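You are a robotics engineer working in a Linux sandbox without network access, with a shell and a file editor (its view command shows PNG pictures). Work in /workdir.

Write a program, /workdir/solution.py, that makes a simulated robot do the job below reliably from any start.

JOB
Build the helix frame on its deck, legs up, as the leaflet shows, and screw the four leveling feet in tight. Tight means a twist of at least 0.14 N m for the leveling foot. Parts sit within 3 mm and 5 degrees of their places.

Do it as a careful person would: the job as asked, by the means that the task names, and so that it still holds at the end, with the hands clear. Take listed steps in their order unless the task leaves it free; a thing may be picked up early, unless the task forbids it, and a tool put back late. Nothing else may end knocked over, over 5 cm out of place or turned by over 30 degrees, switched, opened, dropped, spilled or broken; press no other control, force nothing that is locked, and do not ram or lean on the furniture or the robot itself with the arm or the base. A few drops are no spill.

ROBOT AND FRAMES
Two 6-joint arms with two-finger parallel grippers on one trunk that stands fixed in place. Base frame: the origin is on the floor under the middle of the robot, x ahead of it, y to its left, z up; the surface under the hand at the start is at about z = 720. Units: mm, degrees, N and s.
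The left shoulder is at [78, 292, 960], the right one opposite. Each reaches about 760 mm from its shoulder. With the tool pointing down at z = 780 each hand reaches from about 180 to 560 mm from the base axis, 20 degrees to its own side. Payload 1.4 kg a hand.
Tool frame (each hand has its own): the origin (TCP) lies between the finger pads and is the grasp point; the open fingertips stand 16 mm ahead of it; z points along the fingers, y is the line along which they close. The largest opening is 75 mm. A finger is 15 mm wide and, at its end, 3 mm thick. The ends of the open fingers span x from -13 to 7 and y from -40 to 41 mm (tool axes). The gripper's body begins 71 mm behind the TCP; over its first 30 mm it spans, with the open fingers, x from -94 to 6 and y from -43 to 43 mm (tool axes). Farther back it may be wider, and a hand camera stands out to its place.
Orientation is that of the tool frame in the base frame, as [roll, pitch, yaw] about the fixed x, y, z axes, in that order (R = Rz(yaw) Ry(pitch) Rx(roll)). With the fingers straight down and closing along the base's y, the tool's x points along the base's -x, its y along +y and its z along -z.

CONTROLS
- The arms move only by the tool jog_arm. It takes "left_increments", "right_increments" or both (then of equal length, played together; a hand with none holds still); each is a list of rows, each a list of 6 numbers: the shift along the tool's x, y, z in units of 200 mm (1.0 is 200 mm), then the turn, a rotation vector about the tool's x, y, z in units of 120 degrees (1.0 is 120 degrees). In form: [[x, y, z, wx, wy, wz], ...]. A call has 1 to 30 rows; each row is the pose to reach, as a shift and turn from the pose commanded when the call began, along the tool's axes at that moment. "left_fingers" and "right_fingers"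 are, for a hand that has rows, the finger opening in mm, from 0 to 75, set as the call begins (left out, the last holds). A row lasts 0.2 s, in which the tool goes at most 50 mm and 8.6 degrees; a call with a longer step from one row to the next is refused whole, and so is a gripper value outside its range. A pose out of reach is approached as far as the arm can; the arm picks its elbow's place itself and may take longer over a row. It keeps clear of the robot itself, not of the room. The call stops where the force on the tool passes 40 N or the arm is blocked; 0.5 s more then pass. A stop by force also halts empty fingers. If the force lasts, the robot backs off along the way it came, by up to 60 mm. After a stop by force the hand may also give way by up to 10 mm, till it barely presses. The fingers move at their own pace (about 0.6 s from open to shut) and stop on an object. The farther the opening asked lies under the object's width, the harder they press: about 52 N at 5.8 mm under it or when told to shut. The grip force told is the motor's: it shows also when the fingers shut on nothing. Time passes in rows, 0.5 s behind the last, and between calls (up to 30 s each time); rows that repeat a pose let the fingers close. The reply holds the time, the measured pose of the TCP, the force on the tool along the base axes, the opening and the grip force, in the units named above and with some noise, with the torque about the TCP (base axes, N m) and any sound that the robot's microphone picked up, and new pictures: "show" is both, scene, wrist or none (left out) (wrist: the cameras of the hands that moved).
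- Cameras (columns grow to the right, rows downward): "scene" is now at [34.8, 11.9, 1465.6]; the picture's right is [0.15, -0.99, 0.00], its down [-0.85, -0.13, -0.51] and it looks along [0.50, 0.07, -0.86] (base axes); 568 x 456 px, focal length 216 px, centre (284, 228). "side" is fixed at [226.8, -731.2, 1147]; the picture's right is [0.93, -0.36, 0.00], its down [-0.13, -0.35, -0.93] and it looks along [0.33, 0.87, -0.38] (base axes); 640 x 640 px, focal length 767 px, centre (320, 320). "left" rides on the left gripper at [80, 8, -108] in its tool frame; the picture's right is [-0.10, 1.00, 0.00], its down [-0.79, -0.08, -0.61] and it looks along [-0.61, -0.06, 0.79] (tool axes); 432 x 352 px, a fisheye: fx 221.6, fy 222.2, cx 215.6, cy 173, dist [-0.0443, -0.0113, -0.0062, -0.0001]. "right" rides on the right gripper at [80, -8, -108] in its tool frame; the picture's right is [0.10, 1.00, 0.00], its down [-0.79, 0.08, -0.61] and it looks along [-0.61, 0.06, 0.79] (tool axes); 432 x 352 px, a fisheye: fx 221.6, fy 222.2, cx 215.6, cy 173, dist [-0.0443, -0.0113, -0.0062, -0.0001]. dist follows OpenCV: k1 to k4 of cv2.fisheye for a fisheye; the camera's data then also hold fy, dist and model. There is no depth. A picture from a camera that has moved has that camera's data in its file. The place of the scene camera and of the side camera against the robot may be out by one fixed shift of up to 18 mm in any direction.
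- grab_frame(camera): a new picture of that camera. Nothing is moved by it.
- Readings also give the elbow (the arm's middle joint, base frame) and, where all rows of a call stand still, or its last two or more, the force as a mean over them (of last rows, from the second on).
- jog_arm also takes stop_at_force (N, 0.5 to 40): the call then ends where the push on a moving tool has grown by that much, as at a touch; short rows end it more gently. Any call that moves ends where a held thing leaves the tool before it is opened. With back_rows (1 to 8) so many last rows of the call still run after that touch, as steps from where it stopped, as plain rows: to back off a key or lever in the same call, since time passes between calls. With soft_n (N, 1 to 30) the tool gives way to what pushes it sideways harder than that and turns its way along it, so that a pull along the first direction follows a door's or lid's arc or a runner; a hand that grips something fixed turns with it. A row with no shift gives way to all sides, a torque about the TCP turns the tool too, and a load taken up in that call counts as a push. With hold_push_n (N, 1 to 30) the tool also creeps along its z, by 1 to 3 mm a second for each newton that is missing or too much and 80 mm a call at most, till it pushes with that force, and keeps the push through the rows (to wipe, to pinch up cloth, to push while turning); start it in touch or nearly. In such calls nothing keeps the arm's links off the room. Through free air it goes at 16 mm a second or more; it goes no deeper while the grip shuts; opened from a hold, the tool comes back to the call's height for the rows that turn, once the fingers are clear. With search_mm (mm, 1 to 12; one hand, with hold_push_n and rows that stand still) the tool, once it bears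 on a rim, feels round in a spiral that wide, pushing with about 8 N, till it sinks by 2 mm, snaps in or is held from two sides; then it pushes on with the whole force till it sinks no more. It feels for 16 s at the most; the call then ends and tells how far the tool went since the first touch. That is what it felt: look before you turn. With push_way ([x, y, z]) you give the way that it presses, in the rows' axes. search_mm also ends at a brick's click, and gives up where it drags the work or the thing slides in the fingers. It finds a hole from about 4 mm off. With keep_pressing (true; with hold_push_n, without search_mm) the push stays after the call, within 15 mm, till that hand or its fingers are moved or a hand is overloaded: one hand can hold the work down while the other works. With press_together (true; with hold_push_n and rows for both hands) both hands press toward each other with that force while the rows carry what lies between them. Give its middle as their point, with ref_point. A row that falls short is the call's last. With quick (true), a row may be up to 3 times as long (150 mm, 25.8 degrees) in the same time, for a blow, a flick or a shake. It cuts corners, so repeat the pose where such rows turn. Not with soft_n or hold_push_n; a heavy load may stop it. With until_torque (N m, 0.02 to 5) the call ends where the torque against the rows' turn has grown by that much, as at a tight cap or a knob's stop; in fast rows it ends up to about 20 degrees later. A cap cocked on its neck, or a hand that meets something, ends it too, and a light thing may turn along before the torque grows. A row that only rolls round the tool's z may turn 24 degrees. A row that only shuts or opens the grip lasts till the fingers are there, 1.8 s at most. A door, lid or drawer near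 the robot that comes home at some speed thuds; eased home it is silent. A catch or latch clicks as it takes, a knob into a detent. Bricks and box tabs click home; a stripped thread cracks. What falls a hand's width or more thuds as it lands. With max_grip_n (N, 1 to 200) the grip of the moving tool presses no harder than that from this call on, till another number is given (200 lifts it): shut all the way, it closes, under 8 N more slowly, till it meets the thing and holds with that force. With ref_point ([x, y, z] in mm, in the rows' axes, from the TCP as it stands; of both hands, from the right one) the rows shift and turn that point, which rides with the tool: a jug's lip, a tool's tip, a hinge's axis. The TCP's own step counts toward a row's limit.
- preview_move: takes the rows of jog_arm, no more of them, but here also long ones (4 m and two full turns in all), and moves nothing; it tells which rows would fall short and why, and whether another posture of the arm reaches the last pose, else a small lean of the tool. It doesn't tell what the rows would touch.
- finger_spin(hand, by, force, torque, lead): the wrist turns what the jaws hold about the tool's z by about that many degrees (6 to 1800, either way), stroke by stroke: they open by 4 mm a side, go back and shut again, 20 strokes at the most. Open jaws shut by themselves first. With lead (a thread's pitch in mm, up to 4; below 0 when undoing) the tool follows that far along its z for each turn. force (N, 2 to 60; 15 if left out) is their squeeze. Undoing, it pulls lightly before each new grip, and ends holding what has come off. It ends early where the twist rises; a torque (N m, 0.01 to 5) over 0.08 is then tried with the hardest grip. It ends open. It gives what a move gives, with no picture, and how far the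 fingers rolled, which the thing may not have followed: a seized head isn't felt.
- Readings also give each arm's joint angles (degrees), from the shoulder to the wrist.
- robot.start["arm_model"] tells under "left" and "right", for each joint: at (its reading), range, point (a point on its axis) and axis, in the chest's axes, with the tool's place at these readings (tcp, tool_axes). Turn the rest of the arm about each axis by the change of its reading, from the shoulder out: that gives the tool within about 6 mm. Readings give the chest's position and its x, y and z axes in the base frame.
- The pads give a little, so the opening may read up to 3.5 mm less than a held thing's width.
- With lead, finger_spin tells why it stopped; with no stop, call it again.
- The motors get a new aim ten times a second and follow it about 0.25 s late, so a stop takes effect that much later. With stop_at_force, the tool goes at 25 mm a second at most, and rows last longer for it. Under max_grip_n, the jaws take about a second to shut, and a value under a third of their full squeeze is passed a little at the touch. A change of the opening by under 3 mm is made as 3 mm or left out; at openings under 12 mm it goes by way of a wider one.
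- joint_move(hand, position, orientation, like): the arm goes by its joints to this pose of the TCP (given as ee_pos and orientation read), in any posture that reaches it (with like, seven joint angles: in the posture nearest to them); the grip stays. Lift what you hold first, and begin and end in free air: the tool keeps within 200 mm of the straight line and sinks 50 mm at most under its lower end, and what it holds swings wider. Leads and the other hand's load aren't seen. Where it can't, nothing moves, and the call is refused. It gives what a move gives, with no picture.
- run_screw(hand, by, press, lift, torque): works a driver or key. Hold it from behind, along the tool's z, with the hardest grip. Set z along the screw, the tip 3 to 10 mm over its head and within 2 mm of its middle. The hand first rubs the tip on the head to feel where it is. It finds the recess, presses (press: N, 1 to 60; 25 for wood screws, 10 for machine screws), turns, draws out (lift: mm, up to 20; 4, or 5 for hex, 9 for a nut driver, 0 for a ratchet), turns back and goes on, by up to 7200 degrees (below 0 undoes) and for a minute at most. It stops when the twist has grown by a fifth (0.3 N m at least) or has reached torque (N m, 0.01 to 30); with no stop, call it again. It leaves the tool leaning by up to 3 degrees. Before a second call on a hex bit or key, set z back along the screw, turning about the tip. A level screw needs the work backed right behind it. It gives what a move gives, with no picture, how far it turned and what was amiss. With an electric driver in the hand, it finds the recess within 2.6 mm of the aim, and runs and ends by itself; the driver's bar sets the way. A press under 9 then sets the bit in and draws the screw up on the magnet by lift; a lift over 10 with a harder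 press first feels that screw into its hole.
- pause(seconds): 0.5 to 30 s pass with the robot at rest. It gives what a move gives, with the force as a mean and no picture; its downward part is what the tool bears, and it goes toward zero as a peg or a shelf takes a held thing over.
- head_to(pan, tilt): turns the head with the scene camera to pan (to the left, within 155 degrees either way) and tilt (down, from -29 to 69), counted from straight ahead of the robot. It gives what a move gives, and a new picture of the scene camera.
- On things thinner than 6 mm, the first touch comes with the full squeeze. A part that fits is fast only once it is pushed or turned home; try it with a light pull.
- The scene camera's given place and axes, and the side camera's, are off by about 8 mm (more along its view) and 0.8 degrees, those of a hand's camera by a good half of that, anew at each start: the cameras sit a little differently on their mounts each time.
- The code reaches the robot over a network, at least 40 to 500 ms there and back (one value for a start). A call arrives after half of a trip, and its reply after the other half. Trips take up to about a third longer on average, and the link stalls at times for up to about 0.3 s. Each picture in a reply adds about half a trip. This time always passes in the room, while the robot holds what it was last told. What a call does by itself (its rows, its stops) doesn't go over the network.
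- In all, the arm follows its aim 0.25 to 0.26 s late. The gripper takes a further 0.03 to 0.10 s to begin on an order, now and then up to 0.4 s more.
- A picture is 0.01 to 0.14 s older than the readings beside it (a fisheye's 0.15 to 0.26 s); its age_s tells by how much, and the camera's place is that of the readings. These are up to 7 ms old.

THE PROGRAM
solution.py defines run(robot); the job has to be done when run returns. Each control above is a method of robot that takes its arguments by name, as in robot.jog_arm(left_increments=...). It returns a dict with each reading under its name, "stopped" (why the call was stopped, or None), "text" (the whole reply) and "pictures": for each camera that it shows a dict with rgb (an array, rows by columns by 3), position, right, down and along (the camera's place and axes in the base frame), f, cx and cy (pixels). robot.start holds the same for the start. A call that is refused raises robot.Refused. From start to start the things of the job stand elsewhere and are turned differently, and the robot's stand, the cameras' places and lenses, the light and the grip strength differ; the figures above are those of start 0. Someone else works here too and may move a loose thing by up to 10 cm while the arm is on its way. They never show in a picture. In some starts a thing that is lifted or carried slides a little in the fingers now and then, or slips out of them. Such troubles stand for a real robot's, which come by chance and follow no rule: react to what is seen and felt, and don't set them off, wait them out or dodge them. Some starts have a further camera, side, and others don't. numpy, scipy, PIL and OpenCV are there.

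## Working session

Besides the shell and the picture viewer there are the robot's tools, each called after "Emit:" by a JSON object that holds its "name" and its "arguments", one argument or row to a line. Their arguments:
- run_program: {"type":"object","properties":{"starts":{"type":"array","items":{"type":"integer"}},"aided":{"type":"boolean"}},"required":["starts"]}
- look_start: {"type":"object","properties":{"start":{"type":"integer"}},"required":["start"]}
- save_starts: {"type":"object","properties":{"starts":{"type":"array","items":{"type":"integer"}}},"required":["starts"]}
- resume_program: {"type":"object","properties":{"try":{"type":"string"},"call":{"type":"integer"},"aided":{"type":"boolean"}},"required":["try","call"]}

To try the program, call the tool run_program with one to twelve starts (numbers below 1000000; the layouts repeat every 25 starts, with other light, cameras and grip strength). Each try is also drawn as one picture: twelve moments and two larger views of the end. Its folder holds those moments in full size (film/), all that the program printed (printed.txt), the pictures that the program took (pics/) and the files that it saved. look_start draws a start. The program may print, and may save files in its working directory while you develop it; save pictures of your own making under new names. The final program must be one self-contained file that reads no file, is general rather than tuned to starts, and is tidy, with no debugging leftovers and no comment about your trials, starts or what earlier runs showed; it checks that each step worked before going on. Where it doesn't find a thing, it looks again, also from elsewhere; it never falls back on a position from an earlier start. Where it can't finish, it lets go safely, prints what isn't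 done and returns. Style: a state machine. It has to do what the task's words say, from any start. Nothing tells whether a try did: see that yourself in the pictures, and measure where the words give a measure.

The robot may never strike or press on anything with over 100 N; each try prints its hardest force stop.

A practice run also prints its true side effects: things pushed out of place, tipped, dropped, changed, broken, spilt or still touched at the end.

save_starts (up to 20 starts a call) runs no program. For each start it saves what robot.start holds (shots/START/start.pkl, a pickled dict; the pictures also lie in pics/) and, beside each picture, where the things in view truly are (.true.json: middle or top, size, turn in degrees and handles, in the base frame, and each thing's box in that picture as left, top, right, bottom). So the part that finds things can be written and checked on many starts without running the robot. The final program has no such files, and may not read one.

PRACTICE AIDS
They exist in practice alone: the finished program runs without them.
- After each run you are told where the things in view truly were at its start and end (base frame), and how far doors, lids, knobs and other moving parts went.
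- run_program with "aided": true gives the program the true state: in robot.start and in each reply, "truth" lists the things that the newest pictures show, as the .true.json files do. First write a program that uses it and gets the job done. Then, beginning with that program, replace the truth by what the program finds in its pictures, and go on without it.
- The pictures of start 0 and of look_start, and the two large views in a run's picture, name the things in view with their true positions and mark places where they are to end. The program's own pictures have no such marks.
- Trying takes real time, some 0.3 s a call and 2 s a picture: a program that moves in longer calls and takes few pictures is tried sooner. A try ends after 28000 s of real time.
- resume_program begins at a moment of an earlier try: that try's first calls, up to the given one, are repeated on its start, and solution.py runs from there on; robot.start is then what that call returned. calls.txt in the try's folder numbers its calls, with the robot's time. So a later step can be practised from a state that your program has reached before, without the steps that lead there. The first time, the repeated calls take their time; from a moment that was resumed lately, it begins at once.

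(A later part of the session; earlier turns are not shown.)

```bash
cd /workdir/dev; cat src/60_arm.py src/62_relief.py src/63_feet.py src/70_screw.py
```

```text
# ---------------------------------------------------------------- moving an arm

SHAKE = np.array([0.3, 1.2, -1.1, 1.0, 0.6, 0.7])  # a swing, in degrees, that just frees each joint from its friction
DRAG = np.array([0.25, 0.9, 0.3, 0.55, 0.5, 0.35])  # how far friction holds each joint behind its aim
CALM = [*np.linspace(1.6, 0.6, 13), 0]  # swings that die away


class Arm:
    """Sends rows to one arm, and keeps track of the joint angles that its motors aim at."""

    def __init__(self, robot, world, hand):
        self.robot, self.world, self.hand = robot, world, hand
        self.chain = world.chains[hand]
        self.aim, self.synced = world.angles[hand], None
        self.droop = np.array([0, -0.08, -0.25, 0.15, 0, 0])
        self.reply = robot.start

    @property
    def angles(self):
        return self.world.angles[self.hand]

    @property
    def tool(self):
        return self.world.tool(self.hand)

    @property
    def opening(self):
        return self.world.openings[self.hand]

    @property
    def sure(self):
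        """Whether the aim is known exactly: a stop of either arm resets it to where the tool is."""
        return self.synced == self.world.stops and abs(self.aim - self.angles).max() < 2.5

    def take(self, reply):
        self.reply = reply
        self.world.read(reply)
        if reply["stopped"]:
            self.aim = self.angles
        return reply

    def jump(self, angles):
        """A move by the joints in free air, after which the aim is known exactly."""
        pose = self.chain.pose(angles)
        reply = self.robot.joint_move(hand=self.hand, position=pose[:3, 3].tolist(),
                                      orientation=to_euler(pose[:3, :3]).tolist(), like=np.insert(angles, 2, 0).tolist())
        self.aim, self.synced = angles, self.world.stops
        return self.take(reply)

    def rows(self, aims):
        back = inv(self.chain.pose(self.aim))
        steps = [back @ self.chain.pose(aim) for aim in aims]
        return [[*(step[:3, 3] / 200).tolist(), *(rotvec(step[:3, :3]) / 120).tolist()] for step in steps]

    def spaced(self, aims, most):
        """The aims, with more between them wherever a step would exceed most (mm, degrees)."""
        out, last = [], self.aim
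        for aim in aims:
            for count in itertools.count(1):
                poses = [self.chain.pose(q) for q in np.linspace(last, aim, count + 1)]
                steps = np.array([gap(a, b) for a, b in zip(poses, poses[1:])]).reshape(-1, 2, 3)
                if (np.linalg.norm(steps, axis=2) < most).all():
                    break
            out += list(np.linspace(last, aim, count + 1)[1:])
            last = aim
        return out

    def play(self, aims, fingers=None, show=False, **options):
        aims = self.spaced(aims, (44, 20 if options.get("quick") else 8.2))
        if fingers is not None:
            options[self.hand + "_fingers"] = float(fingers)
        for first in range(0, len(aims), 30):
            part = aims[first:first + 30]
            if show and first + 30 >= len(aims):
                options["show"] = "wrist"
            options[self.hand + "_increments"] = self.rows(part)
            reply = self.robot.jog_arm(**options)
            self.aim = part[-1]
            if self.take(reply)["stopped"]:
                break
        return self.reply

    def aims(self, poses):
        return [self.world.readings(self.hand, pose) + self.droop for pose in poses]

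    def shaken(self, poses, sizes=1.2):
        """Aims that swing about these poses, so that friction leaves no joint behind."""
        sizes = np.broadcast_to(sizes, len(poses)) * (-1) ** np.arange(len(poses))
        return [aim + SHAKE * size for aim, size in zip(self.aims(poses), sizes)]

    def led(self, poses):
        """Aims that run ahead of these poses by as much as friction holds each joint back."""
        aims = np.array(self.aims(poses))
        return list(aims + DRAG * np.tanh(np.gradient(aims, axis=0) / 0.15))

    def line(self, goal, step=12.0, start=None):
        """An even number of poses along the straight way from the tool, or from start, to goal."""
        start = self.tool if start is None else start
        way = gap(start, goal)
        count = 2 * max(1, math.ceil(max(norm(way[:3]) / step, norm(way[3:]) / 5) / 2))
        return [nudge(start, way * (k + 1) / count) for k in range(count)]

    def slide(self, goal, step=8.0, **options):
        """Goes straight to a pose, shaking itself free of friction, and stands still there."""
        line = self.line(goal, step)
        return self.play(self.shaken(line + [goal] * 2, [1.2] * len(line) + [0, 0]), **options)

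    def settle(self, goal, step=6.0, **options):
        """Goes straight to a pose in free air, comes to rest on it, and learns how far the arm droops there."""
        line = self.line(goal, step) if norm(gap(self.tool, goal)[:3]) > step else []
        reply = self.play(self.shaken(line + [goal] * len(CALM), [1.2] * len(line) + CALM), **options)
        miss = self.world.readings(self.hand, goal) - self.angles
        if abs(miss).max() < 1.0:
            self.droop = self.droop + 0.35 * miss
        return reply

    def reach(self, goal, near=1.5, tries=3, **options):
        """Settles again and again, aiming against its miss, till it is near a pose. Returns the miss in mm."""
        bias = np.zeros(6)
        for _ in range(tries):
            stopped = self.settle(nudge(goal, bias), **options)["stopped"]
            miss = gap(self.tool, goal)
            if stopped or norm(miss[:3]) < near:
                break
            bias += 0.4 * miss
        return norm(miss[:3])

    def relax(self):
        """Takes the aim back to where the tool is, so that it neither pushes nor pulls."""
        return self.play(self.shaken([self.tool] * 5, [1.2, 1.0, 0.8, 0.6, 0]))

    def grip(self, opening, **options):
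        return self.play([self.aim] * 3, fingers=opening, **options)

    def torque(self, point):
        """The torque, in N m, that acts on the tool about the plumb line through a point."""
        lever = (self.tool[:3, 3] - point) / 1000
        return self.reply[self.hand + "_torque"][2] + np.cross(lever, self.reply[self.hand + "_contact_force"])[2]
# ---------------------------------------------------------------- obstacles

class Relief:
    """The height of whatever stands on each spot of the table."""

    LOW, CELL, SIZE = np.array([-100.0, -850.0]), 2.0, (550, 850)

    def __init__(self, blocks):
        self.heights = np.full(self.SIZE, TABLE, np.float32)
        self.widened = {0: self.heights}
        for block in sorted(blocks, key=lambda block: block[:, 2].max()):
            outline = np.rint((block[:, 1::-1] - self.LOW[::-1]) * 16 / self.CELL).astype(np.int32)
            cv2.fillConvexPoly(self.heights, cv2.convexHull(outline), float(block[:, 2].max()), shift=4)

    def above(self, points, margin=0):
        """How high each point is over the things under it, these being widened by margin."""
        if margin not in self.widened:
            disc = cv2.getStructuringElement(cv2.MORPH_ELLIPSE, (2 * round(abs(margin) / self.CELL) + 1,) * 2)
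            self.widened[margin] = (cv2.dilate if margin > 0 else cv2.erode)(self.heights, disc)
        cell = np.clip(np.rint((points[..., :2] - self.LOW) / self.CELL), 0, np.array(self.SIZE) - 1).astype(int)
        return points[..., 2] - self.widened[margin][cell[..., 0], cell[..., 1]]


def fences(deck, joist_rack):
    """Blocks that keep the hands off the robot's own plate and shoulders, the leaflet behind the deck and the wall."""
    back = carry(deck, DECK.blocks[0])[:, 0].max() + 28
    left = carry(joist_rack, JOIST_RACK.blocks[0])[:, 1].max() + 90
    boxes = [box((-100, 145), span(0, 820), (TABLE, 865)), box((-100, 1000), (max(left, 440), 850), (TABLE, 1500))]
    boxes += [box((-100, 120), span(y, 120), (TABLE, 1050)) for y in (-300, 300)]
    boxes += [box((back + 0.4 * h, 1000), span(deck[1, 3] - 30, 520), (TABLE, TABLE + h + 20)) for h in range(0, 280, 20)]
    return [corners(block) for block in boxes]
# ---------------------------------------------------------------- finding the feet

PAD_RADIUS = 11.2  # the raised disc on a foot's head
RIM_HIGH, RIM_LOW = 5.0, -5.0  # where the head's knurled wall ends
STABLE_TILTS = np.array([0, 48, 94, 180])  # on its stud, on stud and rim, on its rim, on its head
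RIM = np.arange(28) * 2 * math.pi / 28


def lengthen(vectors):
    return vectors / (np.linalg.norm(vectors, axis=-1, keepdims=True) + 1e-9)


def spokes(axes, sight):
    """Unit vectors all round each axis, the first one square to the line of sight."""
    side = lengthen(np.cross(axes, sight + 1e-3))
    return np.cos(RIM)[:, None] * side[:, None] + np.sin(RIM)[:, None] * np.cross(axes, side)[:, None]


def darkness(rgb):
    """High on dark grey, low on wood even in shadow; shadows add a constant."""
    red, blue = np.log(rgb[..., 0] + 6), np.log(rgb[..., 2] + 6)
    return -(red + 0.7 * (red - blue))


class Patch:
    """What a view shows round one point, as by a plain camera that looks straight at it."""

    CELL, HALF = 0.7, 70

    def __init__(self, view, point):
        self.point, self.range = point, norm(point - view.pose[:3, 3])
        self.axes = aligned(view.pose, unit(point - view.pose[:3, 3]))[:3, :3]
        steps = np.arange(-self.HALF, self.HALF + 1) * self.CELL
        pixels = view.pixels(point + steps[None, :, None] * self.axes[:, 0] + steps[:, None, None] * self.axes[:, 1])
        rgb, clear = view.sample(pixels), view.clear(pixels, view.open)
        self.dark = np.where(clear, darkness(rgb), np.nan)
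        self.shine = np.where(clear, np.log(rgb[..., 2] + 6), np.nan)
        self.seen = clear[self.HALF - 22:self.HALF + 23, self.HALF - 22:self.HALF + 23].mean()
        self.step = max(1.0, 1.1 * self.range / view.focal[0])

    def at(self, image, points):
        xy = points[..., :2] * (self.range / self.CELL / (self.range + points[..., 2:])) + self.HALF + 0.5
        cell = np.clip(xy, 0, 2 * self.HALF).astype(np.int32)
        return image[cell[..., 1], cell[..., 0]]

    def contrast(self, image, points, outward, most):
        outward = lengthen(outward * (1, 1, 0)) * self.step
        return np.nan_to_num(np.clip((self.at(image, points - outward) - self.at(image, points + outward)) / most, -0.4, 1))

    def score(self, centres, axes):
        """How well feet with these middles of the head and axes (stud to pad) match the picture."""
        centres, axes = (centres - self.point) @ self.axes, axes @ self.axes
        sight = lengthen(centres + (0, 0, self.range))
        facing = -(axes * sight).sum(1)
        round_ = spokes(axes, sight)
        toward = -(round_ * sight[:, None]).sum(2)
        end = np.where(toward * facing[:, None] > 0, -1, 1)
        rim = centres[:, None] + HEAD_RADIUS * round_ + np.where(end > 0, RIM_HIGH, RIM_LOW)[..., None] * axes[:, None]
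        out = round_ * abs(facing)[:, None, None] + (end * abs(toward))[..., None] * axes[:, None] / (abs(facing) + 1e-3).clip(0.8)[:, None, None]
        flanks = round_[:, [0, 0, 14, 14]]
        sides = centres[:, None] + HEAD_RADIUS * flanks + np.array([2, -4, 2, -4])[:, None] * axes[:, None]
        total = 0.85 * self.contrast(self.dark, rim, out, 0.4).mean(1) + 0.15 * self.contrast(self.dark, sides, flanks, 0.4).mean(1)
        pad = centres[:, None] + PAD_RADIUS * round_ + HEAD / 2 * axes[:, None]
        total += 0.4 * self.contrast(self.shine, pad, round_, 0.35).mean(1) * np.clip(facing * 3, 0, 1)
        depths = np.array([3.0, 6.5, 10.0])
        stud = centres[:, None] - (HEAD / 2 + depths)[:, None] * axes[:, None]
        shown = (facing[:, None] < 0) | (depths * np.sqrt(1 - facing[:, None] ** 2) > 14 * facing[:, None])
        beside = [self.at(self.shine, stud + sign * 7 * round_[:, :1]) for sign in (1, -1)]
        gleam = np.nan_to_num(np.clip((self.at(self.shine, stud) - np.maximum(*beside) - 0.1) / 0.5, -0.3, 1))
        return total + 0.45 * (gleam * shown).mean(1)


def resting(relief):
    """Sets feet of given places and axes down on what lies under them, and favours stable tilts."""
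    rings = [(HEAD / 2, PAD_RADIUS), (RIM_HIGH, HEAD_RADIUS), (RIM_LOW - 1, HEAD_RADIUS), (-HEAD / 2 - STUD, STUD_RADIUS)]

    def rest(centres, axes):
        round_ = spokes(axes, EX)[:, ::2]
        gaps = np.array([relief.above(centres[:, None] + z * axes[:, None] + r * round_, -2).min(1) for z, r in rings])
        in_hole = (axes[:, 2] > 0.98) & (relief.above(centres * (1, 1, 0)) < -TABLE - 20)
        tilts = np.degrees(np.arccos(axes[:, 2].clip(-1, 1)))
        stable = np.exp(-((tilts[:, None] - STABLE_TILTS) / 6) ** 2).max(1)
        return centres - np.where(in_hole, gaps[2], gaps.min(0))[:, None] * EZ, 0.1 * stable
    return rest


def fit_foot(views, centre, axes, spread, swing, adjust):
    """The likeliest pose of a foot near centre with an axis near one of axes, and its score.

    spread is a matrix that turns unit noise into errors of place, swing the error of the axis.
    """
    patches = [patch for patch in (Patch(view, centre) for view in views) if patch.seen > 0.3]
    if not patches:
        return None, 0.0
    rng = np.random.default_rng(0)
    centres, axes = np.tile(centre, (2400, 1)), np.resize(axes, (2400, 3))
    for scale, kept in ((1.0, 100), (0.4, 60), (0.25, 30), (0.15, 15), (0.08, 1)):
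        noise = rng.normal(size=(2, len(axes), 3)) * scale * (np.arange(len(axes)) % 12 > 0)[:, None]
        centres, axes = centres + noise[0] @ spread.T, lengthen(axes + noise[1] @ swing.T)
        centres, favour = adjust(centres, axes)
        scores = sum(patch.score(centres, axes) for patch in patches) / sum(patch.seen for patch in patches)
        best = np.argsort(-scores - favour)[:kept]
        centres, axes = np.repeat(centres[best], 12, 0), np.repeat(axes[best], 12, 0)
    return aligned(shift(*centres[0]), axes[0]), scores[best[0]]


def any_axes():
    """Axes that a foot at rest may have."""
    tilts = np.radians([*np.repeat(STABLE_TILTS, (2, 3, 3, 2)), 20, 70, 125, 155])
    return np.array([(math.sin(t) * math.cos(y), math.sin(t) * math.sin(y), math.cos(t)) for y in RIM for t in tilts])


def fit_lying_foot(views, relief, centre, spread):
    return fit_foot(views, centre, any_axes(), np.diag([spread, spread, 0]), 0.13 * np.eye(3), resting(relief))


def dark_spots(views, region, count):
    """Places near the table, within a mask on GRID, that look dark and about a foot wide."""
    total, weight = np.zeros(GRID.shape[:2]), np.zeros(GRID.shape[:2])
    for view in views:
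        pixels = view.pixels(np.dstack([GRID, np.full(GRID.shape[:2], TABLE + 16)]))
        dark, clear = darkness(view.sample(pixels)), view.clear(pixels, view.open)
        blob = cv2.morphologyEx(dark, cv2.MORPH_TOPHAT, cv2.getStructuringElement(cv2.MORPH_ELLIPSE, (13, 13)))
        total += cv2.GaussianBlur(np.minimum(blob, 0.8), (0, 0), 2.2) * clear
        weight += clear
    score = total / (weight + 0.3) * region
    peaks = np.argwhere((score == ndimage.maximum_filter(score, 7)) & (score > 0.1))
    return [np.r_[GRID[i, j], TABLE + 16] for i, j in sorted(peaks, key=lambda at: -score[tuple(at)])[:count]]


def near(pose, spread, swing):
    """Favours feet that are close to a pose."""
    def keep(centres, axes):
        off = ((centres - pose[:3, 3]) @ np.linalg.inv(spread).T) ** 2
        return centres, -0.012 * (off.sum(1) + ((axes - pose[:3, 2]) ** 2).sum(1) / math.radians(swing) ** 2)
    return keep
# ---------------------------------------------------------------- turning a foot

TURNS = 1440.0  # degrees that a foot takes to run down its thread


class Turner:
    """Turns the foot in a leg about its own axis with one hand; yaws falls clockwise over one stroke."""

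    def __init__(self, arm, foot, leg, tilt, yaws):
        self.arm, self.foot, self.leg, self.tilt, self.yaws = arm, foot, leg, tilt, yaws
        self.yaw, self.idling = yaws[0], [0.05]

    @property
    def top(self):
        return self.arm.world.pose(self.leg)[:3, 3]

    @property
    def grips(self):
        return abs(self.arm.opening - 2 * HEAD_RADIUS + 1.5) < 3.5 and not self.arm.reply["stopped"]

    @property
    def strain(self):
        """The twist, in N m, beyond what the wrist and the thread take while the foot runs freely."""
        return self.arm.torque(self.top) - np.median(self.idling)

    def tool(self, rise=0.0, yaw=None):
        height = HEAD / 2 + THREAD * max(0.0, 1 - self.foot.turned / TURNS) + 0.085 * self.tilt + rise
        return shift(*self.top + height * EZ) @ head_grasp(self.yaw if yaw is None else yaw, self.tilt, 3.5)

    def sweep(self, yaw, rise):
        yaws, self.yaw = np.linspace(self.yaw, yaw, 3 + int(abs(yaw - self.yaw) / 16)), yaw
        return self.arm.led([self.tool(rise, step) for step in yaws])[1:]

    def go_back(self, yaw):
        """Swings the open fingers to a yaw, and takes a picture there."""
        aims = self.sweep(yaw, 3)
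        self.arm.play(aims + self.arm.shaken([self.tool()] * 9, [*np.linspace(1.5, 0.6, 8), 0]), show=True, quick=True)

    def turn(self, by):
        self.foot.turned += by
        aims = self.sweep(self.yaw - by, -2)
        self.arm.play(aims if by > 5 else aims[-1:], quick=True)

    def release(self):
        self.arm.play(self.arm.shaken([shift(z=1.5) @ self.arm.tool] * 3, [1, 1, 0]), fingers=50)
```

```bash
cd /workdir/dev; cat src/65_plan.py
```

```text
# ---------------------------------------------------------------- how each kind of part is held and where it goes

class Kind:
    """Grasps are tool poses in the part's frame. Seats, and stands for a while, are its poses in the deck's frame."""

    def __init__(self, shape, grasps, seats, turns, lift, stands=()):
        grasps = [g for g in grasps if not within(carry(g[0], BODY_POINTS), shape.boxes, 10).any()]
        self.shape, self.seats, self.lift, self.stands = shape, seats, lift, stands
        self.grasps, self.costs, self.widths, self.openings = (np.array(column) for column in zip(*grasps))
        self.turns = np.array([turn(z=angle) for angle in np.arange(turns) * 360 / turns])


def joist_grasps(length):
    return [(down((x, 0, -10), yaw, tilt), 0.05 * max(abs(x) - 25, 0) + 0.08 * abs(tilt), JOIST_WIDTH, 28)
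            for x in np.arange(20 - length / 2, length / 2 - 10, 10) for yaw in (0, 180) for tilt in range(-30, 41, 10)
            if length < 300 or min(abs(x - notch) for notch in CROSS_ROWS) > 14]


def leg_grasps():
    return [(down((0, 0, -22), yaw, tilt) @ shift(2, 0, -5), 0.04 * abs(tilt) + 0.002 * tilt ** 2, LEG_WIDTH, 46)
            for yaw in range(0, 360, 90) for tilt in range(-45, 61, 15)]


def head_grasp(yaw, tilt, depth=5.0):
    """A grasp of a foot's head, with the fingertips this far beyond its middle."""
    return down((0, 0, 0), yaw, tilt) @ shift(1.5, 0, depth - 16)


def foot_grasps():
    """The same grasps of head and stud from each like turn. Those of no set width are rough: they serve only to move it."""
    heads = [(head_grasp(0, tilt), 0.07 * abs(tilt) + cramped, 2 * HEAD_RADIUS, opening)
             for tilt in range(-90, 91, 15) for opening, cramped in ((46, 0), (39, 4))]
    studs = [(down((0, 0, -HEAD / 2 - 7), 0, 180 + tilt) @ shift(1, 0, -11.5 + 0.1 * abs(tilt)),
              0.03 * abs(tilt), 2 * STUD_RADIUS, 24) for tilt in range(-50, 51, 10)]
    rough = [(shift(z=-STUD / 2) @ turn(x=side) @ head_grasp(0, 0), 4, 0, 42) for side in (90, -90)]
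    rough += [(head_grasp(0, tilt, depth), 5 - depth, 0, 42) for tilt in range(-90, 91, 15) for depth in (0, -4)]
    return [(turn(z=yaw) @ pose, *rest) for yaw in range(0, 360, 15) for pose, *rest in heads + studs + rough]


KINDS = {
    "long joist": Kind(LONG_JOIST, joist_grasps(320), [shift(0, y, FRAME_TOP) for y in LONG_ROWS], 2, 68,
                       [shift(0, y, FRAME_TOP + 7) for y in (-45, 45)]),
    "cross joist": Kind(CROSS_JOIST, joist_grasps(260), [planar(x, 0, FRAME_TOP, 90) for x in CROSS_ROWS], 2, 68,
                        [planar(x, y, FRAME_TOP + 40, 90) for x in (-67, 67) for y in (-16, 16)]),
    "leg": Kind(LEG, leg_grasps(), [shift(x, y, DECK_TOP + LEG_HEIGHT) for x, y in POCKETS], 4, 60,
                [shift(x, y, DECK_TOP + LEG_HEIGHT) for x in (-50, 50) for y in (-45, 45)]),
    "foot": Kind(FOOT, foot_grasps(), [shift(x, y, DECK_TOP + LEG_HEIGHT + THREAD + HEAD / 2) for x, y in POCKETS], 24, 42),
}

# ---------------------------------------------------------------- planning

NEEDED, PLENTY = 6.0, 16.0  # room of a posture that will just do, and that leaves nothing to wish for
NEVER = -1000.0
STAND_OFF = 55.0  # how far a hand keeps back before it takes a part from the other


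def other(hand):
    return HANDS[hand == "left"]


def hand_blocks(opening):
    """Boxes, in the tool's frame, that hold the gripper with its camera."""
    blocks = [box((-94, 6), span(0, 96), (-105, -68)), box((-80, -8), span(0, 72), (-260, -105)),
              box((66, 110), span(0, 52), (-135, -95)), box((0, 70), span(0, 20), (-126, -106))]
    levels = np.unique(FINGER_POINTS[:, 2])
    for low, high in zip(levels, levels[1:]):
        layer = FINGER_POINTS[(FINGER_POINTS[:, 2] >= low) & (FINGER_POINTS[:, 2] <= high)]
        blocks += [box(layer[:, 0], side * (layer[:, 1] + opening / 2), (low, high)) for side in (1, -1)]
    return np.array(blocks)


def spread_out(spots, ranks, apart, count):
    """The best of these spots that keep apart from each other."""
    chosen = []
    for spot in spots[np.argsort(-ranks)]:
        if len(chosen) < count and all(norm(spot - rival) > apart for rival in chosen):
            chosen.append(spot)
    return chosen


class Route:
    """One way to bring a part nearer to its seat: who takes it and how, and where it goes.

    It may be passed to the other hand, stop in another seat or on a stand, or be laid down anew in the pose rest.
    """

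    def __init__(self, score, part, seat, hand=None, grasp=None, passed=False, stop=None, rest=None):
        self.score, self.part, self.seat, self.hand, self.grasp = score, part, seat, hand, grasp
        self.passed, self.stop, self.rest = passed, seat if stop is None else stop, rest


class Planner:
    """Chooses hands, grasps and ways from what the world model holds."""

    def __init__(self, world):
        self.world, self.fences, self.edge = world, [], None

    def relief(self, without=()):
        world = self.world
        return Relief([block for item in world.items if item not in without and item.parent not in HANDS and not item.lost
                       for block in carry(world.pose(item), item.shape.blocks)] + self.fences)

    def ease(self, hand, tools, openings, relief, lift):
        """A score for working at each of these tool poses, having come straight down by lift."""
        room = np.minimum(self.world.room(hand, tools), self.world.room(hand, shift(z=lift) @ tools) + 3)
        openings, scores = np.broadcast_to(openings, room.shape), np.full(room.shape, NEVER)
        tips = hand_points(0)[:, 2] > -25
        for opening in np.unique(openings):
            tried = (room > NEEDED) & (openings == opening)
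            if tried.any():
                points = carry_all(tools[tried], hand_points(opening))
                free = (relief.above(points[:, tips], 2).min(1) > 2) & (relief.above(points[:, ~tips], 6).min(1) > 7)
                snug = sum(relief.above(points, margin).min(1) < 2 for margin in (6, 12))
                scores[tried] = np.where(free, np.minimum(room[tried], PLENTY) - 2 * snug, NEVER)
        return scores

    def takes(self, hand, part, pose, relief):
        kind = KINDS[part.kind]
        return self.ease(hand, pose @ kind.grasps, kind.openings, relief, kind.lift)

    def puts(self, hand, part, seat, relief, grasps=None):
        """For each grasp, the score of putting the part in a seat or on a stand, and the best of its like turns."""
        kind = KINDS[part.kind]
        grasps, barred = (kind.grasps, NEVER * (kind.widths == 0)) if grasps is None else (grasps, 0)
        tools = (self.world.frame("deck") @ [*kind.seats, *kind.stands][seat] @ kind.turns)[:, None] @ grasps
        scores = self.ease(hand, tools, kind.widths.max() + 14, relief, kind.lift)
        scores -= 0.2 * np.clip(45 - self.world.spare(hand, tools), 0, 45)  # a stretched arm is less exact
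        return scores.max(0) + barred, scores.argmax(0)

    def routes(self, parts, seats):
        """The best route for each of these like parts to each of these free seats."""
        kind, world = KINDS[parts[0].kind], self.world
        around = self.relief(parts)
        places = [*kind.seats, *kind.stands]
        stops = list(range(len(kind.seats), len(places))) or seats
        puts = {(hand, seat): self.puts(hand, parts[0], seat, around)[0] - kind.costs
                for hand in HANDS for seat in {*seats, *stops}}

        @functools.lru_cache(None)
        def onward(stop, seat):
            start = world.frame("deck") @ places[stop]
            return max(np.minimum(self.takes(hand, parts[0], start, around) - kind.costs, puts[hand, seat]).max()
                       for hand in HANDS)

        found = {}
        for part in parts:
            relief = self.relief([part])
            for hand in HANDS:
                takes = self.takes(hand, part, world.pose(part), relief) - kind.costs - part.shunned
                direct = {seat: np.minimum(takes, puts[hand, seat]) + 0.01 * (takes + puts[hand, seat])
                          for seat in {*seats, *stops}}
                for seat in seats:
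                    options = [found.get((part, seat), Route(NEVER, part, seat)),
                               Route(direct[seat].max(), part, seat, hand, direct[seat].argmax())]
                    hard = options[1].score < 5 and takes.max() > NEVER / 2
                    if hard:
                        options += [Route(min(direct[stop].max(), onward(stop, seat)) - 8, part, seat, hand,
                                          direct[stop].argmax(), stop=stop) for stop in stops if stop != seat]
                    if hard and part.kind != "foot":
                        score, grasp, _ = self.pair(kind, kind.grasps, kind.widths, takes, puts[other(hand), seat])
                        options.append(Route(score - 10, part, seat, hand, grasp, passed=True))
                    found[part, seat] = max(options, key=lambda route: route.score)
        return found

    def next_route(self, parts, seats):
        """Shares the seats out among the parts, and gives the hardest of the routes that can be gone."""
        found = self.routes(parts, seats)
        count = min(len(parts), len(seats))
        shares = [[found[pair] for pair in zip(some, order)]
                  for some in itertools.combinations(parts, count) for order in itertools.permutations(seats, count)]
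        best = max(shares, key=lambda routes: sum(max(route.score, -100) for route in routes))
        for route in sorted(best, key=lambda route: route.score):
            if route.score < -6 and route.part.kind == "foot":
                route = max(route, self.turnover(route.part, seats), key=lambda option: option.score)
            if route.score > NEVER / 2:
                return route
        return None

    def turnover(self, foot, seats):
        """A route on which a foot is laid down anew, nearer to upright, at a spot from which it can be seated."""
        world, kind, relief = self.world, KINDS["foot"], self.relief([foot])
        pose, best = world.pose(foot), Route(NEVER, foot, None)
        spots = np.dstack([GRID, np.zeros(GRID.shape[:2])])[::5, ::5].reshape(-1, 3)
        spots = spots[(relief.above(spots, 30) > -TABLE - 7) & (spots[:, 0] > self.edge + 60)
                      & (np.linalg.norm(spots - pose[:3, 3] * (1, 1, 0), axis=1) < 220)]

        def by_grasp(scores):
            return scores.reshape(len(kind.turns), -1)

        for hand in HANDS:
            takes = by_grasp(self.takes(hand, foot, pose, relief) - kind.costs - foot.shunned)
            if takes.max() < NEVER / 2 or not len(spots):
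                continue
            puts = np.max([by_grasp(self.puts(hand, foot, seat, relief)[0] - kind.costs).max(0) for seat in seats], 0)
            open_ = sum(relief.above(spots, margin) > -TABLE - 25 for margin in (50, 70))
            rank = np.minimum(world.room(hand, np.array([down(spot + (TABLE + 30) * EZ) for spot in spots])), 20) + 5 * open_
            for spot, yaw in itertools.product(spread_out(spots, rank, 50, 8), range(0, 360, 30)):
                for tilt in (50, 94, 108):
                    laid = planar(*spot, yaw) @ turn(y=tilt)
                    laid[:3, 3] = resting(relief)(laid[None, :3, 3], laid[None, :3, 2])[0][0] + 2 * EZ
                    there = by_grasp(self.takes(hand, foot, laid, relief) - kind.costs)
                    if tilt < 100:  # laid more steeply, the foot tips back onto its rim
                        second = max(np.minimum(there.max(0), puts).max(), -12)
                    first = np.minimum(takes.max(0), there.max(0))
                    score = min(first.max(), second + 4) + 0.1 * first.max() - 0.03 * tilt - 8
                    if score > best.score:
                        style = first.argmax()
                        taken, left = (scores[:, style].argmax() * takes.shape[1] + style for scores in (takes, there))
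                        best = Route(score, foot, None, hand, taken, rest=laid @ kind.grasps[left] @ inv(kind.grasps[taken]))
        return best

    @staticmethod
    def pair(kind, grasps, widths, gives, gets):
        """The best giving and receiving grasps that leave each other alone, with their score."""
        givers, getters = (np.flatnonzero(scores > NEVER / 2) for scores in (gives, gets))
        scores = np.minimum.outer(gives[givers] + 4, gets[getters]) + 0.1 * np.add.outer(gives[givers], gets[getters])
        wrists = [carry_all(poses, BODY_POINTS[::4]) for poses in (grasps[givers], kind.grasps[getters])]
        apart = distance.cdist(*(w.reshape(-1, 3) for w in wrists)) if scores.size else np.zeros(0)
        count = len(BODY_POINTS[::4])
        scores[apart.reshape(len(givers), count, len(getters), count).min((1, 3)) < 75] = NEVER
        for at in np.argsort(-scores, axis=None)[:150]:
            i, j = np.unravel_index(at, scores.shape)
            if scores[i, j] < NEVER / 2:
                break
            giver, getter = givers[i], getters[j]
            points = carry(inv(grasps[giver]) @ kind.grasps[getter], hand_points(kind.openings[getter]))
            tips = hand_points(0)[:, 2] > -5
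            blocks = hand_blocks(widths[giver] + 8)
            if not within(points[tips], blocks, 1).any() and not within(points[~tips], blocks, 12).any():
                return scores[i, j], giver, getter
        return NEVER, None, None

    def stroke(self, foot):
        """The hand, tilt and yaws, in clockwise order, of the best stroke for turning a foot."""
        centre, relief = shift(*self.world.pose(foot)[:3, 3]), self.relief([foot])
        yaws, best = np.arange(360, -360, -5.0), (NEVER, None, 0, [])
        for hand, tilt in itertools.product(HANDS, (0, 12, 24, 36, 48)):
            tools = centre @ np.array([head_grasp(yaw, tilt, 2.0) for yaw in yaws[:72]])
            labels, count = ndimage.label(np.tile(self.ease(hand, tools, 48, relief, 30), 2) > NEEDED + 1)
            if count:
                run = yaws[labels == np.bincount(labels)[1:].argmax() + 1]
                best = max(best, (min(len(run) * 5, 200) - 2.0 * tilt, hand, tilt, run), key=lambda entry: entry[0])
        return best[1:]

    def meeting(self, part, giver, given, gotten):
        """A pose of the part in the air at which one hand can hold it by given and the other by gotten."""
        rng, world, relief = np.random.default_rng(0), self.world, self.relief()
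        turns = Rotation.random(6000, random_state=1).as_rotvec(degrees=True)
        turns[::2] *= (0.05, 0.05, 1.0)
        places = np.tile(np.eye(4), (len(turns), 1, 1))
        places[:, :3, :3] = Rotation.from_rotvec(turns, degrees=True).as_matrix()
        places[:, :3, 3] = rng.uniform((280, -70, 900), (460, 70, 1040), (len(turns), 3))
        places = places @ shift(*-(given[:3, 3] + gotten[:3, 3]) / 2)
        tools = {giver: places @ given, other(giver): places @ gotten}
        room = np.min([world.room(hand, tools[hand] @ shift(z=-back)) for hand in HANDS for back in (0, STAND_OFF)], 0)
        wrists = {hand: carry_all(tools[hand], np.array([(-44.0, 0, -190)]))[:, 0] for hand in HANDS}
        apart = wrists["left"][:, 1] - wrists["right"][:, 1]
        scores = np.minimum(room, 20) + 0.05 * np.minimum(apart, 330) - 3 * sum(t[:, 2, 2] for t in tools.values())
        for at in np.argsort(-np.where((room > NEEDED) & (apart > 120), scores, NEVER))[:100]:
            points = np.vstack([carry(places[at], part.shape.skin), *(carry(t[at], hand_points(50)) for t in tools.values())])
            if room[at] > NEEDED and relief.above(points, 20).min() > 25:
                return places[at]
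        return None

    def vantage(self, hand, point, far, yaw):
        """A tool pose from which the hand's camera has a clear view of a point, turned by about yaw."""
        away = point[:2] - self.world.chains[hand].base[:2]
        options = list(itertools.product((0, 30, 70), (0, -20, 20, -40, 40), range(-30, 61, 10)))
        tools = np.array([down(point, math.degrees(math.atan2(away[1], away[0])) + yaw + more, tilt)
                          @ shift(0.24 * (far + back) - 80, 0, 108 - 0.97 * (far + back))
                          for back, more, tilt in options])
        clear = self.relief().above(carry_all(tools, hand_points(75)), 16).min(1) > 25
        scores = np.minimum(self.world.room(hand, tools), 12) - abs(np.array(options)) @ (0.05, 0.04, 0.06)
        return tools[np.where(clear, scores, NEVER).argmax()]

    def way(self, hand, goal, opening):
        """Joint angles that lead to a tool pose over the things on the table and past the other arm."""
        world, relief, start = self.world, self.relief(), self.world.tool(hand)

        def outline(side, gape):
            held = world.held(side)
            return np.vstack([hand_points(gape), *([carry(held.pose, held.shape.skin)] if held else [])])

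        def raised(pose, level):
            inward = unit(np.r_[world.chains[hand].base[:2] - pose[:2, 3], 0])
            tries = np.array([shift(*(inward * step + EZ * (level - pose[2, 3]))) @ pose for step in range(0, 160, 20)])
            return tries[np.minimum(world.room(hand, tries), NEEDED).argmax()]

        joints = world.joints(other(hand))
        rival = cKDTree(np.vstack([carry(world.tool(other(hand)), outline(other(hand), world.openings[other(hand)])),
                                   np.linspace(joints[2], joints[3], 10)]))
        points, top, best = outline(hand, opening), max(start[2, 3], goal[2, 3]), (np.inf, None)
        detours = [[], *([raised(pose, top + rise) for pose in (start, goal)] for rise in (0, 35, 80, 130, 190))]
        detours += [[goal @ shift(z=-90)], [start @ shift(z=-90)]]
        for vias in detours:
            if all(world.room(hand, via) > 0 for via in vias):
                stops = [world.angles[hand]] + [world.readings(hand, pose) for pose in (*vias, goal)]
                path = np.vstack([np.linspace(a, b, 2 + int(abs(b - a).max() / 3.5)) for a, b in zip(stops, stops[1:])])
                swept = carry_all(np.array([world.tool(hand, angles) for angles in path]), points)
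                clear = np.minimum(relief.above(swept, 16).min(1), rival.query(swept[:, ::3])[0].min(1) - 25)
                cost = (np.clip(22 - clear, 0, 60) ** 2).sum() + len(path)
                best = min(best, (cost, stops[1:]), key=lambda entry: entry[0])
                if clear.min() > 22:
                    break
        return best[1]

    def pull(self):
        """The shift, first aside and then back, that brings the deck nearer yet leaves it well on the table."""
        world = self.world
        deck = world.frame("deck")
        rim = carry(deck, DECK.skin[DECK.skin[:, 2] == 0])
        others = cKDTree(np.vstack([carry(world.pose(item), item.shape.skin)[:, :2] for item in world.items
                                    if item.parent != "deck" and not item.lost]))
        nearest = max(self.edge + 105, 245 + abs(deck[0, :2] * (135, 105)).max())
        best = (0.0, np.zeros(3))
        for length, side in itertools.product(np.arange(deck[0, 3] - nearest, 15, -10), range(-40, 41, 4)):
            gaps = [others.query((rim + (-back, side, 0))[:, :2])[0].min() for back in np.linspace(0, length, 12)]
            if min(gaps) > 2.5:
                best = max(best, (length + 3 * min(min(gaps), 14) - 0.6 * abs(side), np.array([-length, side, 0.0])),
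                           key=lambda entry: entry[0])
        return best[1]
```

```bash
cd /workdir/dev; sed -n 1,330p src/90_job.py
```

```text
# ---------------------------------------------------------------- the job

PARKS = {"left": down((270, 310, 980)), "right": down((270, -390, 980))}
IN_BERTH = {"long joist": (3, 0.6, 0.3, 0.5, 0.1, 0.3), "cross joist": (3, 0.6, 0.3, 0.5, 0.1, 0.3),
            "leg": (1.5, 1.5, 0.3, 1, 1, 1.5)}
IN_SEAT = {"long joist": (0.3, 0.3, 0.2, 0.3, 0.1, 0.1), "cross joist": (0.3, 0.3, 0.2, 0.3, 0.1, 0.1),
           "leg": (0.8, 0.8, 0.3, 0.6, 0.6, 1)}
ASTRAY = (3, 3, 6, 2, 2, 2)
BEARINGS = {"long joist": [(-60, 0, -47), (60, 0, -47)], "cross joist": [(-105, 0, -40), (105, 0, -40)],
            "leg": [(0, 0, -LEG_HEIGHT)], "foot": [(0, 0, -HEAD / 2 - STUD)]}
PROBES = np.array([(x, y, 0) for x in np.arange(-5, 5.1, 0.5) for y in np.arange(-5, 5.1, 0.5)])


def ledges(name, seat):
    """The heights over its seat at which a part may catch on its way down, with the offset that gets it past each."""
    outward = np.sign(KINDS[name].seats[seat][:3, 3]) * (1, 1, 0)
    if name == "long joist":
        return [(32, 3.5 * outward)] * bool(outward.any()) + [(7, 0 * outward)]
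    if name == "cross joist":
        return [(40, 0.7 * outward), (32, 0.7 * outward), (20, 0 * outward)]
    if name == "leg":
        return [(40, -2.5 * outward), (32, 1.0 * outward)]
    return [(7, 0 * outward)]


class Setback(Exception):
    """Something went wrong; the job goes on with the given state."""

    def __init__(self, trouble, state):
        super().__init__(trouble)
        self.state = state


class Job:
    """A state machine: each state is a method that returns the next one, or raises a Setback."""

    def __init__(self, robot):
        self.robot, self.world = robot, World(robot.start)
        self.planner = Planner(self.world)
        self.arms = {hand: Arm(robot, self.world, hand) for hand in HANDS}
        self.route, self.turner, self.like = None, None, np.eye(4)
        self.feet_seen, self.no_feet = False, []
        self.setbacks = self.pulls = 0
        self.world.items = [
            Item("deck", DECK, "deck", np.eye(4)), Item("rack", JOIST_RACK, "joist rack", np.eye(4)),
            Item("rack", LEG_RACK, "leg rack", np.eye(4)), *(Item("leg", LEG, "leg rack", berth) for berth in LEG_BERTHS),
            *(Item(name, KINDS[name].shape, "joist rack", berth) for name, berth in JOIST_BERTHS)]

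    def run(self):
        state = self.begin
        while state:
            try:
                state = state()
            except (Setback, self.robot.Refused) as trouble:
                print(trouble)
                self.setbacks += 1
                state = getattr(trouble, "state", self.recover)
                if self.setbacks > 12:
                    state = {13: self.give_up, 14: self.finish}.get(self.setbacks, self.report)

    # ------------------------------------------------------------ helpers

    def parts(self, name):
        return [item for item in self.world.items if item.kind == name]

    def leg_in(self, seat):
        return next(leg for leg in self.parts("leg") if leg.seat == seat)

    def travel(self, hand, goal, opening=None, show=False):
        arm = self.arms[hand]
        stops = [stop + arm.droop for stop in self.planner.way(hand, goal, opening or arm.opening)]
        stopped = arm.play([*np.repeat(stops, 2, axis=0), stops[-1]], fingers=opening, show=show)["stopped"]
        self.check_grip(hand)
        if stopped:
            raise Setback(f"the {hand} arm met something on its way", self.recover)
        if not arm.sure:
            arm.jump(stops[-1])

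    def park(self, hand):
        if norm(gap(self.arms[hand].tool, PARKS[hand])[:3]) > 50:
            self.travel(hand, PARKS[hand])

    def check_grip(self, hand):
        part = self.world.held(hand)
        if part and abs(self.arms[hand].opening - part.width) > 3.5:
            self.leave(part)
            part.lost = True
            raise Setback(f"the {part.kind} has slipped out of the fingers", self.recover)

    def leave(self, part):
        """Notes that a part now lies loose where it is thought to be."""
        place = self.world.pose(part)
        self.world.attach(part, min(BASES, key=lambda base: norm(gap(self.world.frame(base), place)[:3])))
        part.seat, part.views = None, []

    def clasp(self, hand, part, grasp):
        """Shuts the fingers on a part, and tells whether they hold it."""
        arm, kind = self.arms[hand], KINDS[part.kind]
        arm.grip(0, max_grip_n=45 if part.kind == "foot" else 200)
        if not (-3.5 < arm.opening - kind.widths[grasp] < 2.5 if kind.widths[grasp] else arm.opening > 5):
            return False
        self.world.attach(part, hand)
        off = inv(kind.grasps[grasp]) @ inv(part.pose)
        part.pose = inv(kind.grasps[grasp] @ twist(np.r_[off[:3, 3], rotvec(off[:3, :3])] * (1, 0, 1, 0, 1, 0)))
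        part.seat, part.width = None, arm.opening
        return True

    def seat_pose(self, part, seat):
        """Where a part is to be, in the deck's frame."""
        pose = KINDS[part.kind].seats[seat] @ self.like
        if part.kind == "foot":
            pose[:2, 3] = self.leg_in(seat).pose[:2, 3]
        return pose

    def misfit(self, part, seat):
        """How far the points on which a part bears are from their places, along the deck's axes."""
        pose = inv(self.world.frame("deck")) @ self.world.pose(part)
        return carry(pose, BEARINGS[part.kind]) - carry(self.seat_pose(part, seat), BEARINGS[part.kind])

    # ------------------------------------------------------------ looking

    def view(self, camera):
        pictures = (self.arms[camera].reply.pop("pictures", None) if camera in HANDS else None) or {}
        return self.world.view({"pictures": pictures} if camera in pictures else self.robot.grab_frame(camera=camera), camera)

    def look(self, hand, free=None, wide=False):
        views = [self.view(hand)]
        fit = self.world.measure(views, free, wide)
        return self.world.accept(fit if fit.sound or wide else self.world.measure(views, free, True))

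    def look_from(self, hand, point, far, yaw, free=None):
        self.travel(hand, self.planner.vantage(hand, point, far, yaw), None if self.world.held(hand) else 75, True)
        return self.look(hand, free, True)

    def refit(self, cameras, part, tight, loose):
        """Looks at a part, and takes it to be off by more than tight only where that fits clearly better."""
        views = [self.view(camera) for camera in cameras]
        fit, rival = self.world.measure(views, {part: tight}), self.world.measure(views, {part: loose}, True)
        better = rival.sound and (not fit.sound or rival.amount[part] > 1.04 * fit.amount[part] + 4)
        return self.world.accept(rival if better else fit)

    def move_foot(self, foot, pose):
        """Gives a foot a new place and axis; how it is turned about the axis is kept."""
        foot.pose = inv(self.world.frame(foot.parent)) @ rigid(aligned(self.world.pose(foot), pose[:3, 2])[:3, :3], pose[:3, 3])

    def refit_foot(self, foot, views, *doubts):
        """Fits a foot with each of these doubts of place and axis; a later one has to fit clearly better."""
        pose, best = self.world.pose(foot), (0.0, None)
        for spread, swing in doubts:
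            found, score = fit_foot(views, pose[:3, 3], pose[:3, 2], spread, np.radians(swing), near(pose, spread, abs(swing).max()))
            if score > best[0] + 0.12:
                best = score, found
        if best[0] > 0.7:
            self.move_foot(foot, best[1])
        return best[0] > 0.7

    def sight(self, hand, part):
        """Looks at a part that stands or lies free, and tells whether it is still there."""
        if part.kind == "foot":
            fit = self.look(hand)
        elif part.seat is None:
            fit = self.refit([hand], part, IN_BERTH[part.kind], ASTRAY)
        else:
            fit = self.refit([hand], part, IN_SEAT[part.kind], ASTRAY)
        if not fit.sound:
            raise Setback("things are not where they were", self.survey)
        if part.kind != "foot":
            return fit.share[part] > 0.45
        if part.seat is not None:
            return self.refit_foot(part, fit.views, (np.diag([0.7, 0.7, 0.3]), np.eye(3)), (np.diag([2, 2, 4]), 4 * np.eye(3)))
        relief, centre = self.planner.relief([part]), self.world.pose(part)[:3, 3]
        pose, score = max((fit_lying_foot(fit.views, relief, centre, spread) for spread in (3, 7)), key=lambda found: found[1])
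        if score < 0.8:
            return False
        joint_pose, joint_score = fit_lying_foot(part.views[-2:] + fit.views, relief, pose[:3, 3], 2)
        agreed = joint_score > score - 0.2
        part.views = part.views * bool(agreed) + fit.views
        self.move_foot(part, joint_pose if agreed else pose)
        return True

    def check_hold(self, part, thorough):
        """Measures how a part lies in the fingers, and where the deck is."""
        hand = part.parent
        if part.kind == "foot":
            fit = self.look(hand, {self.leg_in(self.route.stop): IN_SEAT["leg"]})
            across = self.arms[hand].tool[:3, 1]
            aside = unit(np.cross(across, self.world.pose(part)[:3, 3] - fit.views[0].pose[:3, 3]))
            plane = np.eye(3) - 0.9 * np.outer(across, across)
            doubts = [(0.3 * np.eye(3) + 0.8 * np.outer(aside, aside), 2 * plane), (3.5 * plane, 12 * plane)]
            self.refit_foot(part, fit.views, *doubts[:1 + thorough])
        else:
            across = abs(part.pose[1, :3])
            slid = np.r_[(0.4 if part.kind == "leg" else 1, 0.4, 0.8) * (1 - across), 0.5 * across]
            fit = (self.refit([hand, "scene"], part, 0.25 + slid, 0.25 + 8 * slid) if thorough
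                   else self.look(hand, {part: 0.25 + slid}))
        if not fit.sound:
            raise Setback("the deck is not where it was", self.survey)

    # ------------------------------------------------------------ finding things

    def begin(self):
        for hand, arm in self.arms.items():
            arm.jump(self.world.readings(hand, PARKS[hand]))
        return self.survey

    def survey(self):
        """Finds the deck and both racks, first from the head and then from each hand."""
        world, planner = self.world, self.planner
        for hand in HANDS:
            self.park(hand)
        view = self.view("scene")
        for base in BASES:
            items = [item for item in world.items if item.parent == base and not item.lost and item.kind != "foot"]
            pose, score = locate(view, base, items)
            if score < 0.3:
                raise Setback(f"the {base} is not in sight", self.turn_head)
            if base == "deck" and abs(wrap(yaw_of(pose) - yaw_of(world.frame(base)))) > 90:
                pose = pose @ turn(z=180)
            world.place(base, pose, (14, 14, 2))
        world.accept(world.measure([view]))
        if planner.edge is None:
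            planner.edge = table_edge(view, world.frame("deck"))
            planner.fences = fences(world.frame("deck"), world.frame("joist rack"))
        for hand, base, offset in (("left", "deck", (-40, 110, 20)), ("left", "joist rack", (-40, -60, 40)),
                                   ("right", "deck", (-40, -130, 20))):
            self.park(other(hand))
            if not self.look_from(hand, world.frame(base)[:3, 3] + offset, 300, 0).sound:
                raise Setback(f"the {hand} hand doesn't see the {base} where the head does", self.turn_head)
        return self.find_feet

    def turn_head(self):
        pan, tilt = self.robot.start["head pan, tilt"]
        side = (-1) ** self.setbacks
        self.world.read(self.robot.head_to(pan=pan + 12 * side, tilt=min(tilt + 5 * side, 68)))
        return self.survey

    def find_feet(self):
        """Looks over the leg rack, and where one got lost, for the feet that lie loose."""
        world = self.world
        losses = [world.pose(foot)[:3, 3] * (1, 1, 0) + TABLE * EZ for foot in self.parts("foot") if foot.lost]
        loose = [foot for foot in self.parts("foot") if foot.seat is None and foot.parent not in HANDS]
        looks = [("right", carry(world.frame("leg rack"), (x, y, 15)), yaw)
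                 for x, y, yaw in ((-80, 50, 25), (70, 70, 20), (60, 20, -25), (-70, 30, -25))]
        looks += [(HANDS[int(spot[1] < 100)], spot + offset, yaw) for spot in losses
                  for offset, yaw in (((-50, 50, 20), 20), ((40, 0, 20), 0), ((-50, -50, 20), -20))]
        views = []
        for hand, point, yaw in looks:
            self.park(other(hand))
            views += self.look_from(hand, point, 270, yaw).views
        spots = np.dstack([GRID, np.full(GRID.shape[:2], TABLE)])
        region = (abs(carry(inv(world.frame("leg rack")), spots)[..., :2] - (0, 30)) < (240, 200)).all(-1)
        for spot in losses:
            region |= np.linalg.norm(spots - spot, axis=-1) < 240
        relief = self.planner.relief(loose)
        found = [fit_lying_foot(views, relief, spot, 5) for spot in dark_spots(views, region, 14 + 10 * len(losses))]
        world.items = [item for item in world.items if item not in loose]
        for pose, score in sorted(found, key=lambda entry: -entry[1]):
            taken = [world.pose(foot) for foot in self.parts("foot")] + self.no_feet * bool(score < 1.0)
            if score > 0.75 and len(self.parts("foot")) < 4 and all(norm(gap(pose, rival)[:3]) > 22 for rival in taken):
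                world.items.append(Item("foot", FOOT, "leg rack", inv(world.frame("leg rack")) @ pose))
                world.items[-1].views = views[:4]
        world.items += [foot for foot in loose if foot.lost][:4 - len(self.parts("foot"))]
        self.feet_seen = all(leg.done for leg in self.parts("leg"))
        return self.choose if self.route else self.draw_deck

    # ------------------------------------------------------------ building

    def draw_deck(self):
        """Pulls the deck by one of its brackets to where the arms reach all of it."""
        world, planner = self.world, self.planner
        way, relief = planner.pull(), planner.relief()
        if norm(way) < 25 + 10 * self.pulls or self.pulls > 2:
            return self.choose
        grasps = np.array([down((i * x, j * y, 38), yaw + flip, tilt) for i in (1, -1) for j in (1, -1)
                           for x, y, yaw in ((101, 89, 90), (119, 71, 0)) for flip in (0, 180) for tilt in range(-20, 41, 10)])
        tools, beyond = world.frame("deck") @ grasps, way + np.clip(way / 2, -5, 5)
        scores = {hand: np.minimum(planner.ease(hand, tools, 28, relief, 50), world.room(hand, shift(*beyond) @ tools))
                  - 0.02 * tools[:, 0, 3] + 8 * -tools[:, 2, 2] for hand in HANDS}
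        hand = max(HANDS, key=lambda side: scores[side].max())
        arm, grasp = self.arms[hand], grasps[scores[hand].argmax()]
        self.park(other(hand))
        self.travel(hand, shift(z=50) @ world.frame("deck") @ grasp, 28, True)
        if not self.look(hand, wide=True).sound:
            raise Setback("the deck is not where it was", self.survey)
        self.pulls += 1
        arm.settle(world.frame("deck") @ grasp)
        arm.grip(0, max_grip_n=200)
        if abs(arm.opening - JOIST_WIDTH) < 3:
            start, hold = arm.tool, inv(arm.tool) @ world.frame("deck")
            lever = (start[:3, 3] - world.frame("deck")[:3, 3])[1]
            aside = shift(y=beyond[1]) @ start
            line = arm.line(aside, 4) + arm.line(nudge(start, np.r_[beyond, 0, 0, -0.022 * lever]), 5, aside)
            arm.play(arm.shaken(line, 1.0))
            arm.relax()
            world.place("deck", arm.tool @ hold, (5, 5, 1.5))
        arm.grip(28)
        arm.slide(shift(z=70) @ arm.tool, show=True)
        if not self.look(hand, wide=True).sound:
            raise Setback("the deck is not where it was pulled to", self.survey)
        return self.draw_deck

    def choose(self):
        """Picks the next part, in the leaflet's order, and plans its route."""
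        if any(self.world.held(hand) for hand in HANDS):
            return self.carry_on
        for name, kind in KINDS.items():
            seats = [seat for seat in range(len(kind.seats)) if not any(p.done and p.seat == seat for p in self.parts(name))]
            if seats:
                break
        else:
            return self.finish
        if name == "foot" and not self.feet_seen:
            return self.find_feet
        parts = [part for part in self.parts(name) if not part.done and not part.lost]
        for part in parts:
            if part.seat is not None or part.parent == "deck" and part.target in seats:
                parts, seats = [part], [part.target]
            if part.turned:
                self.route = Route(0, part, part.seat)
                return self.screw
        route = self.planner.next_route(parts, seats) if parts else None
        if route is None:
            raise Setback(f"no {name} can be taken", self.survey)
        self.route, route.part.target = route, route.seat
        return self.take

    def take(self):
        world, route = self.world, self.route
        hand, part, kind = route.hand, route.part, KINDS[route.part.kind]
        arm, planned = self.arms[hand], world.pose(part) @ kind.grasps[route.grasp]
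```

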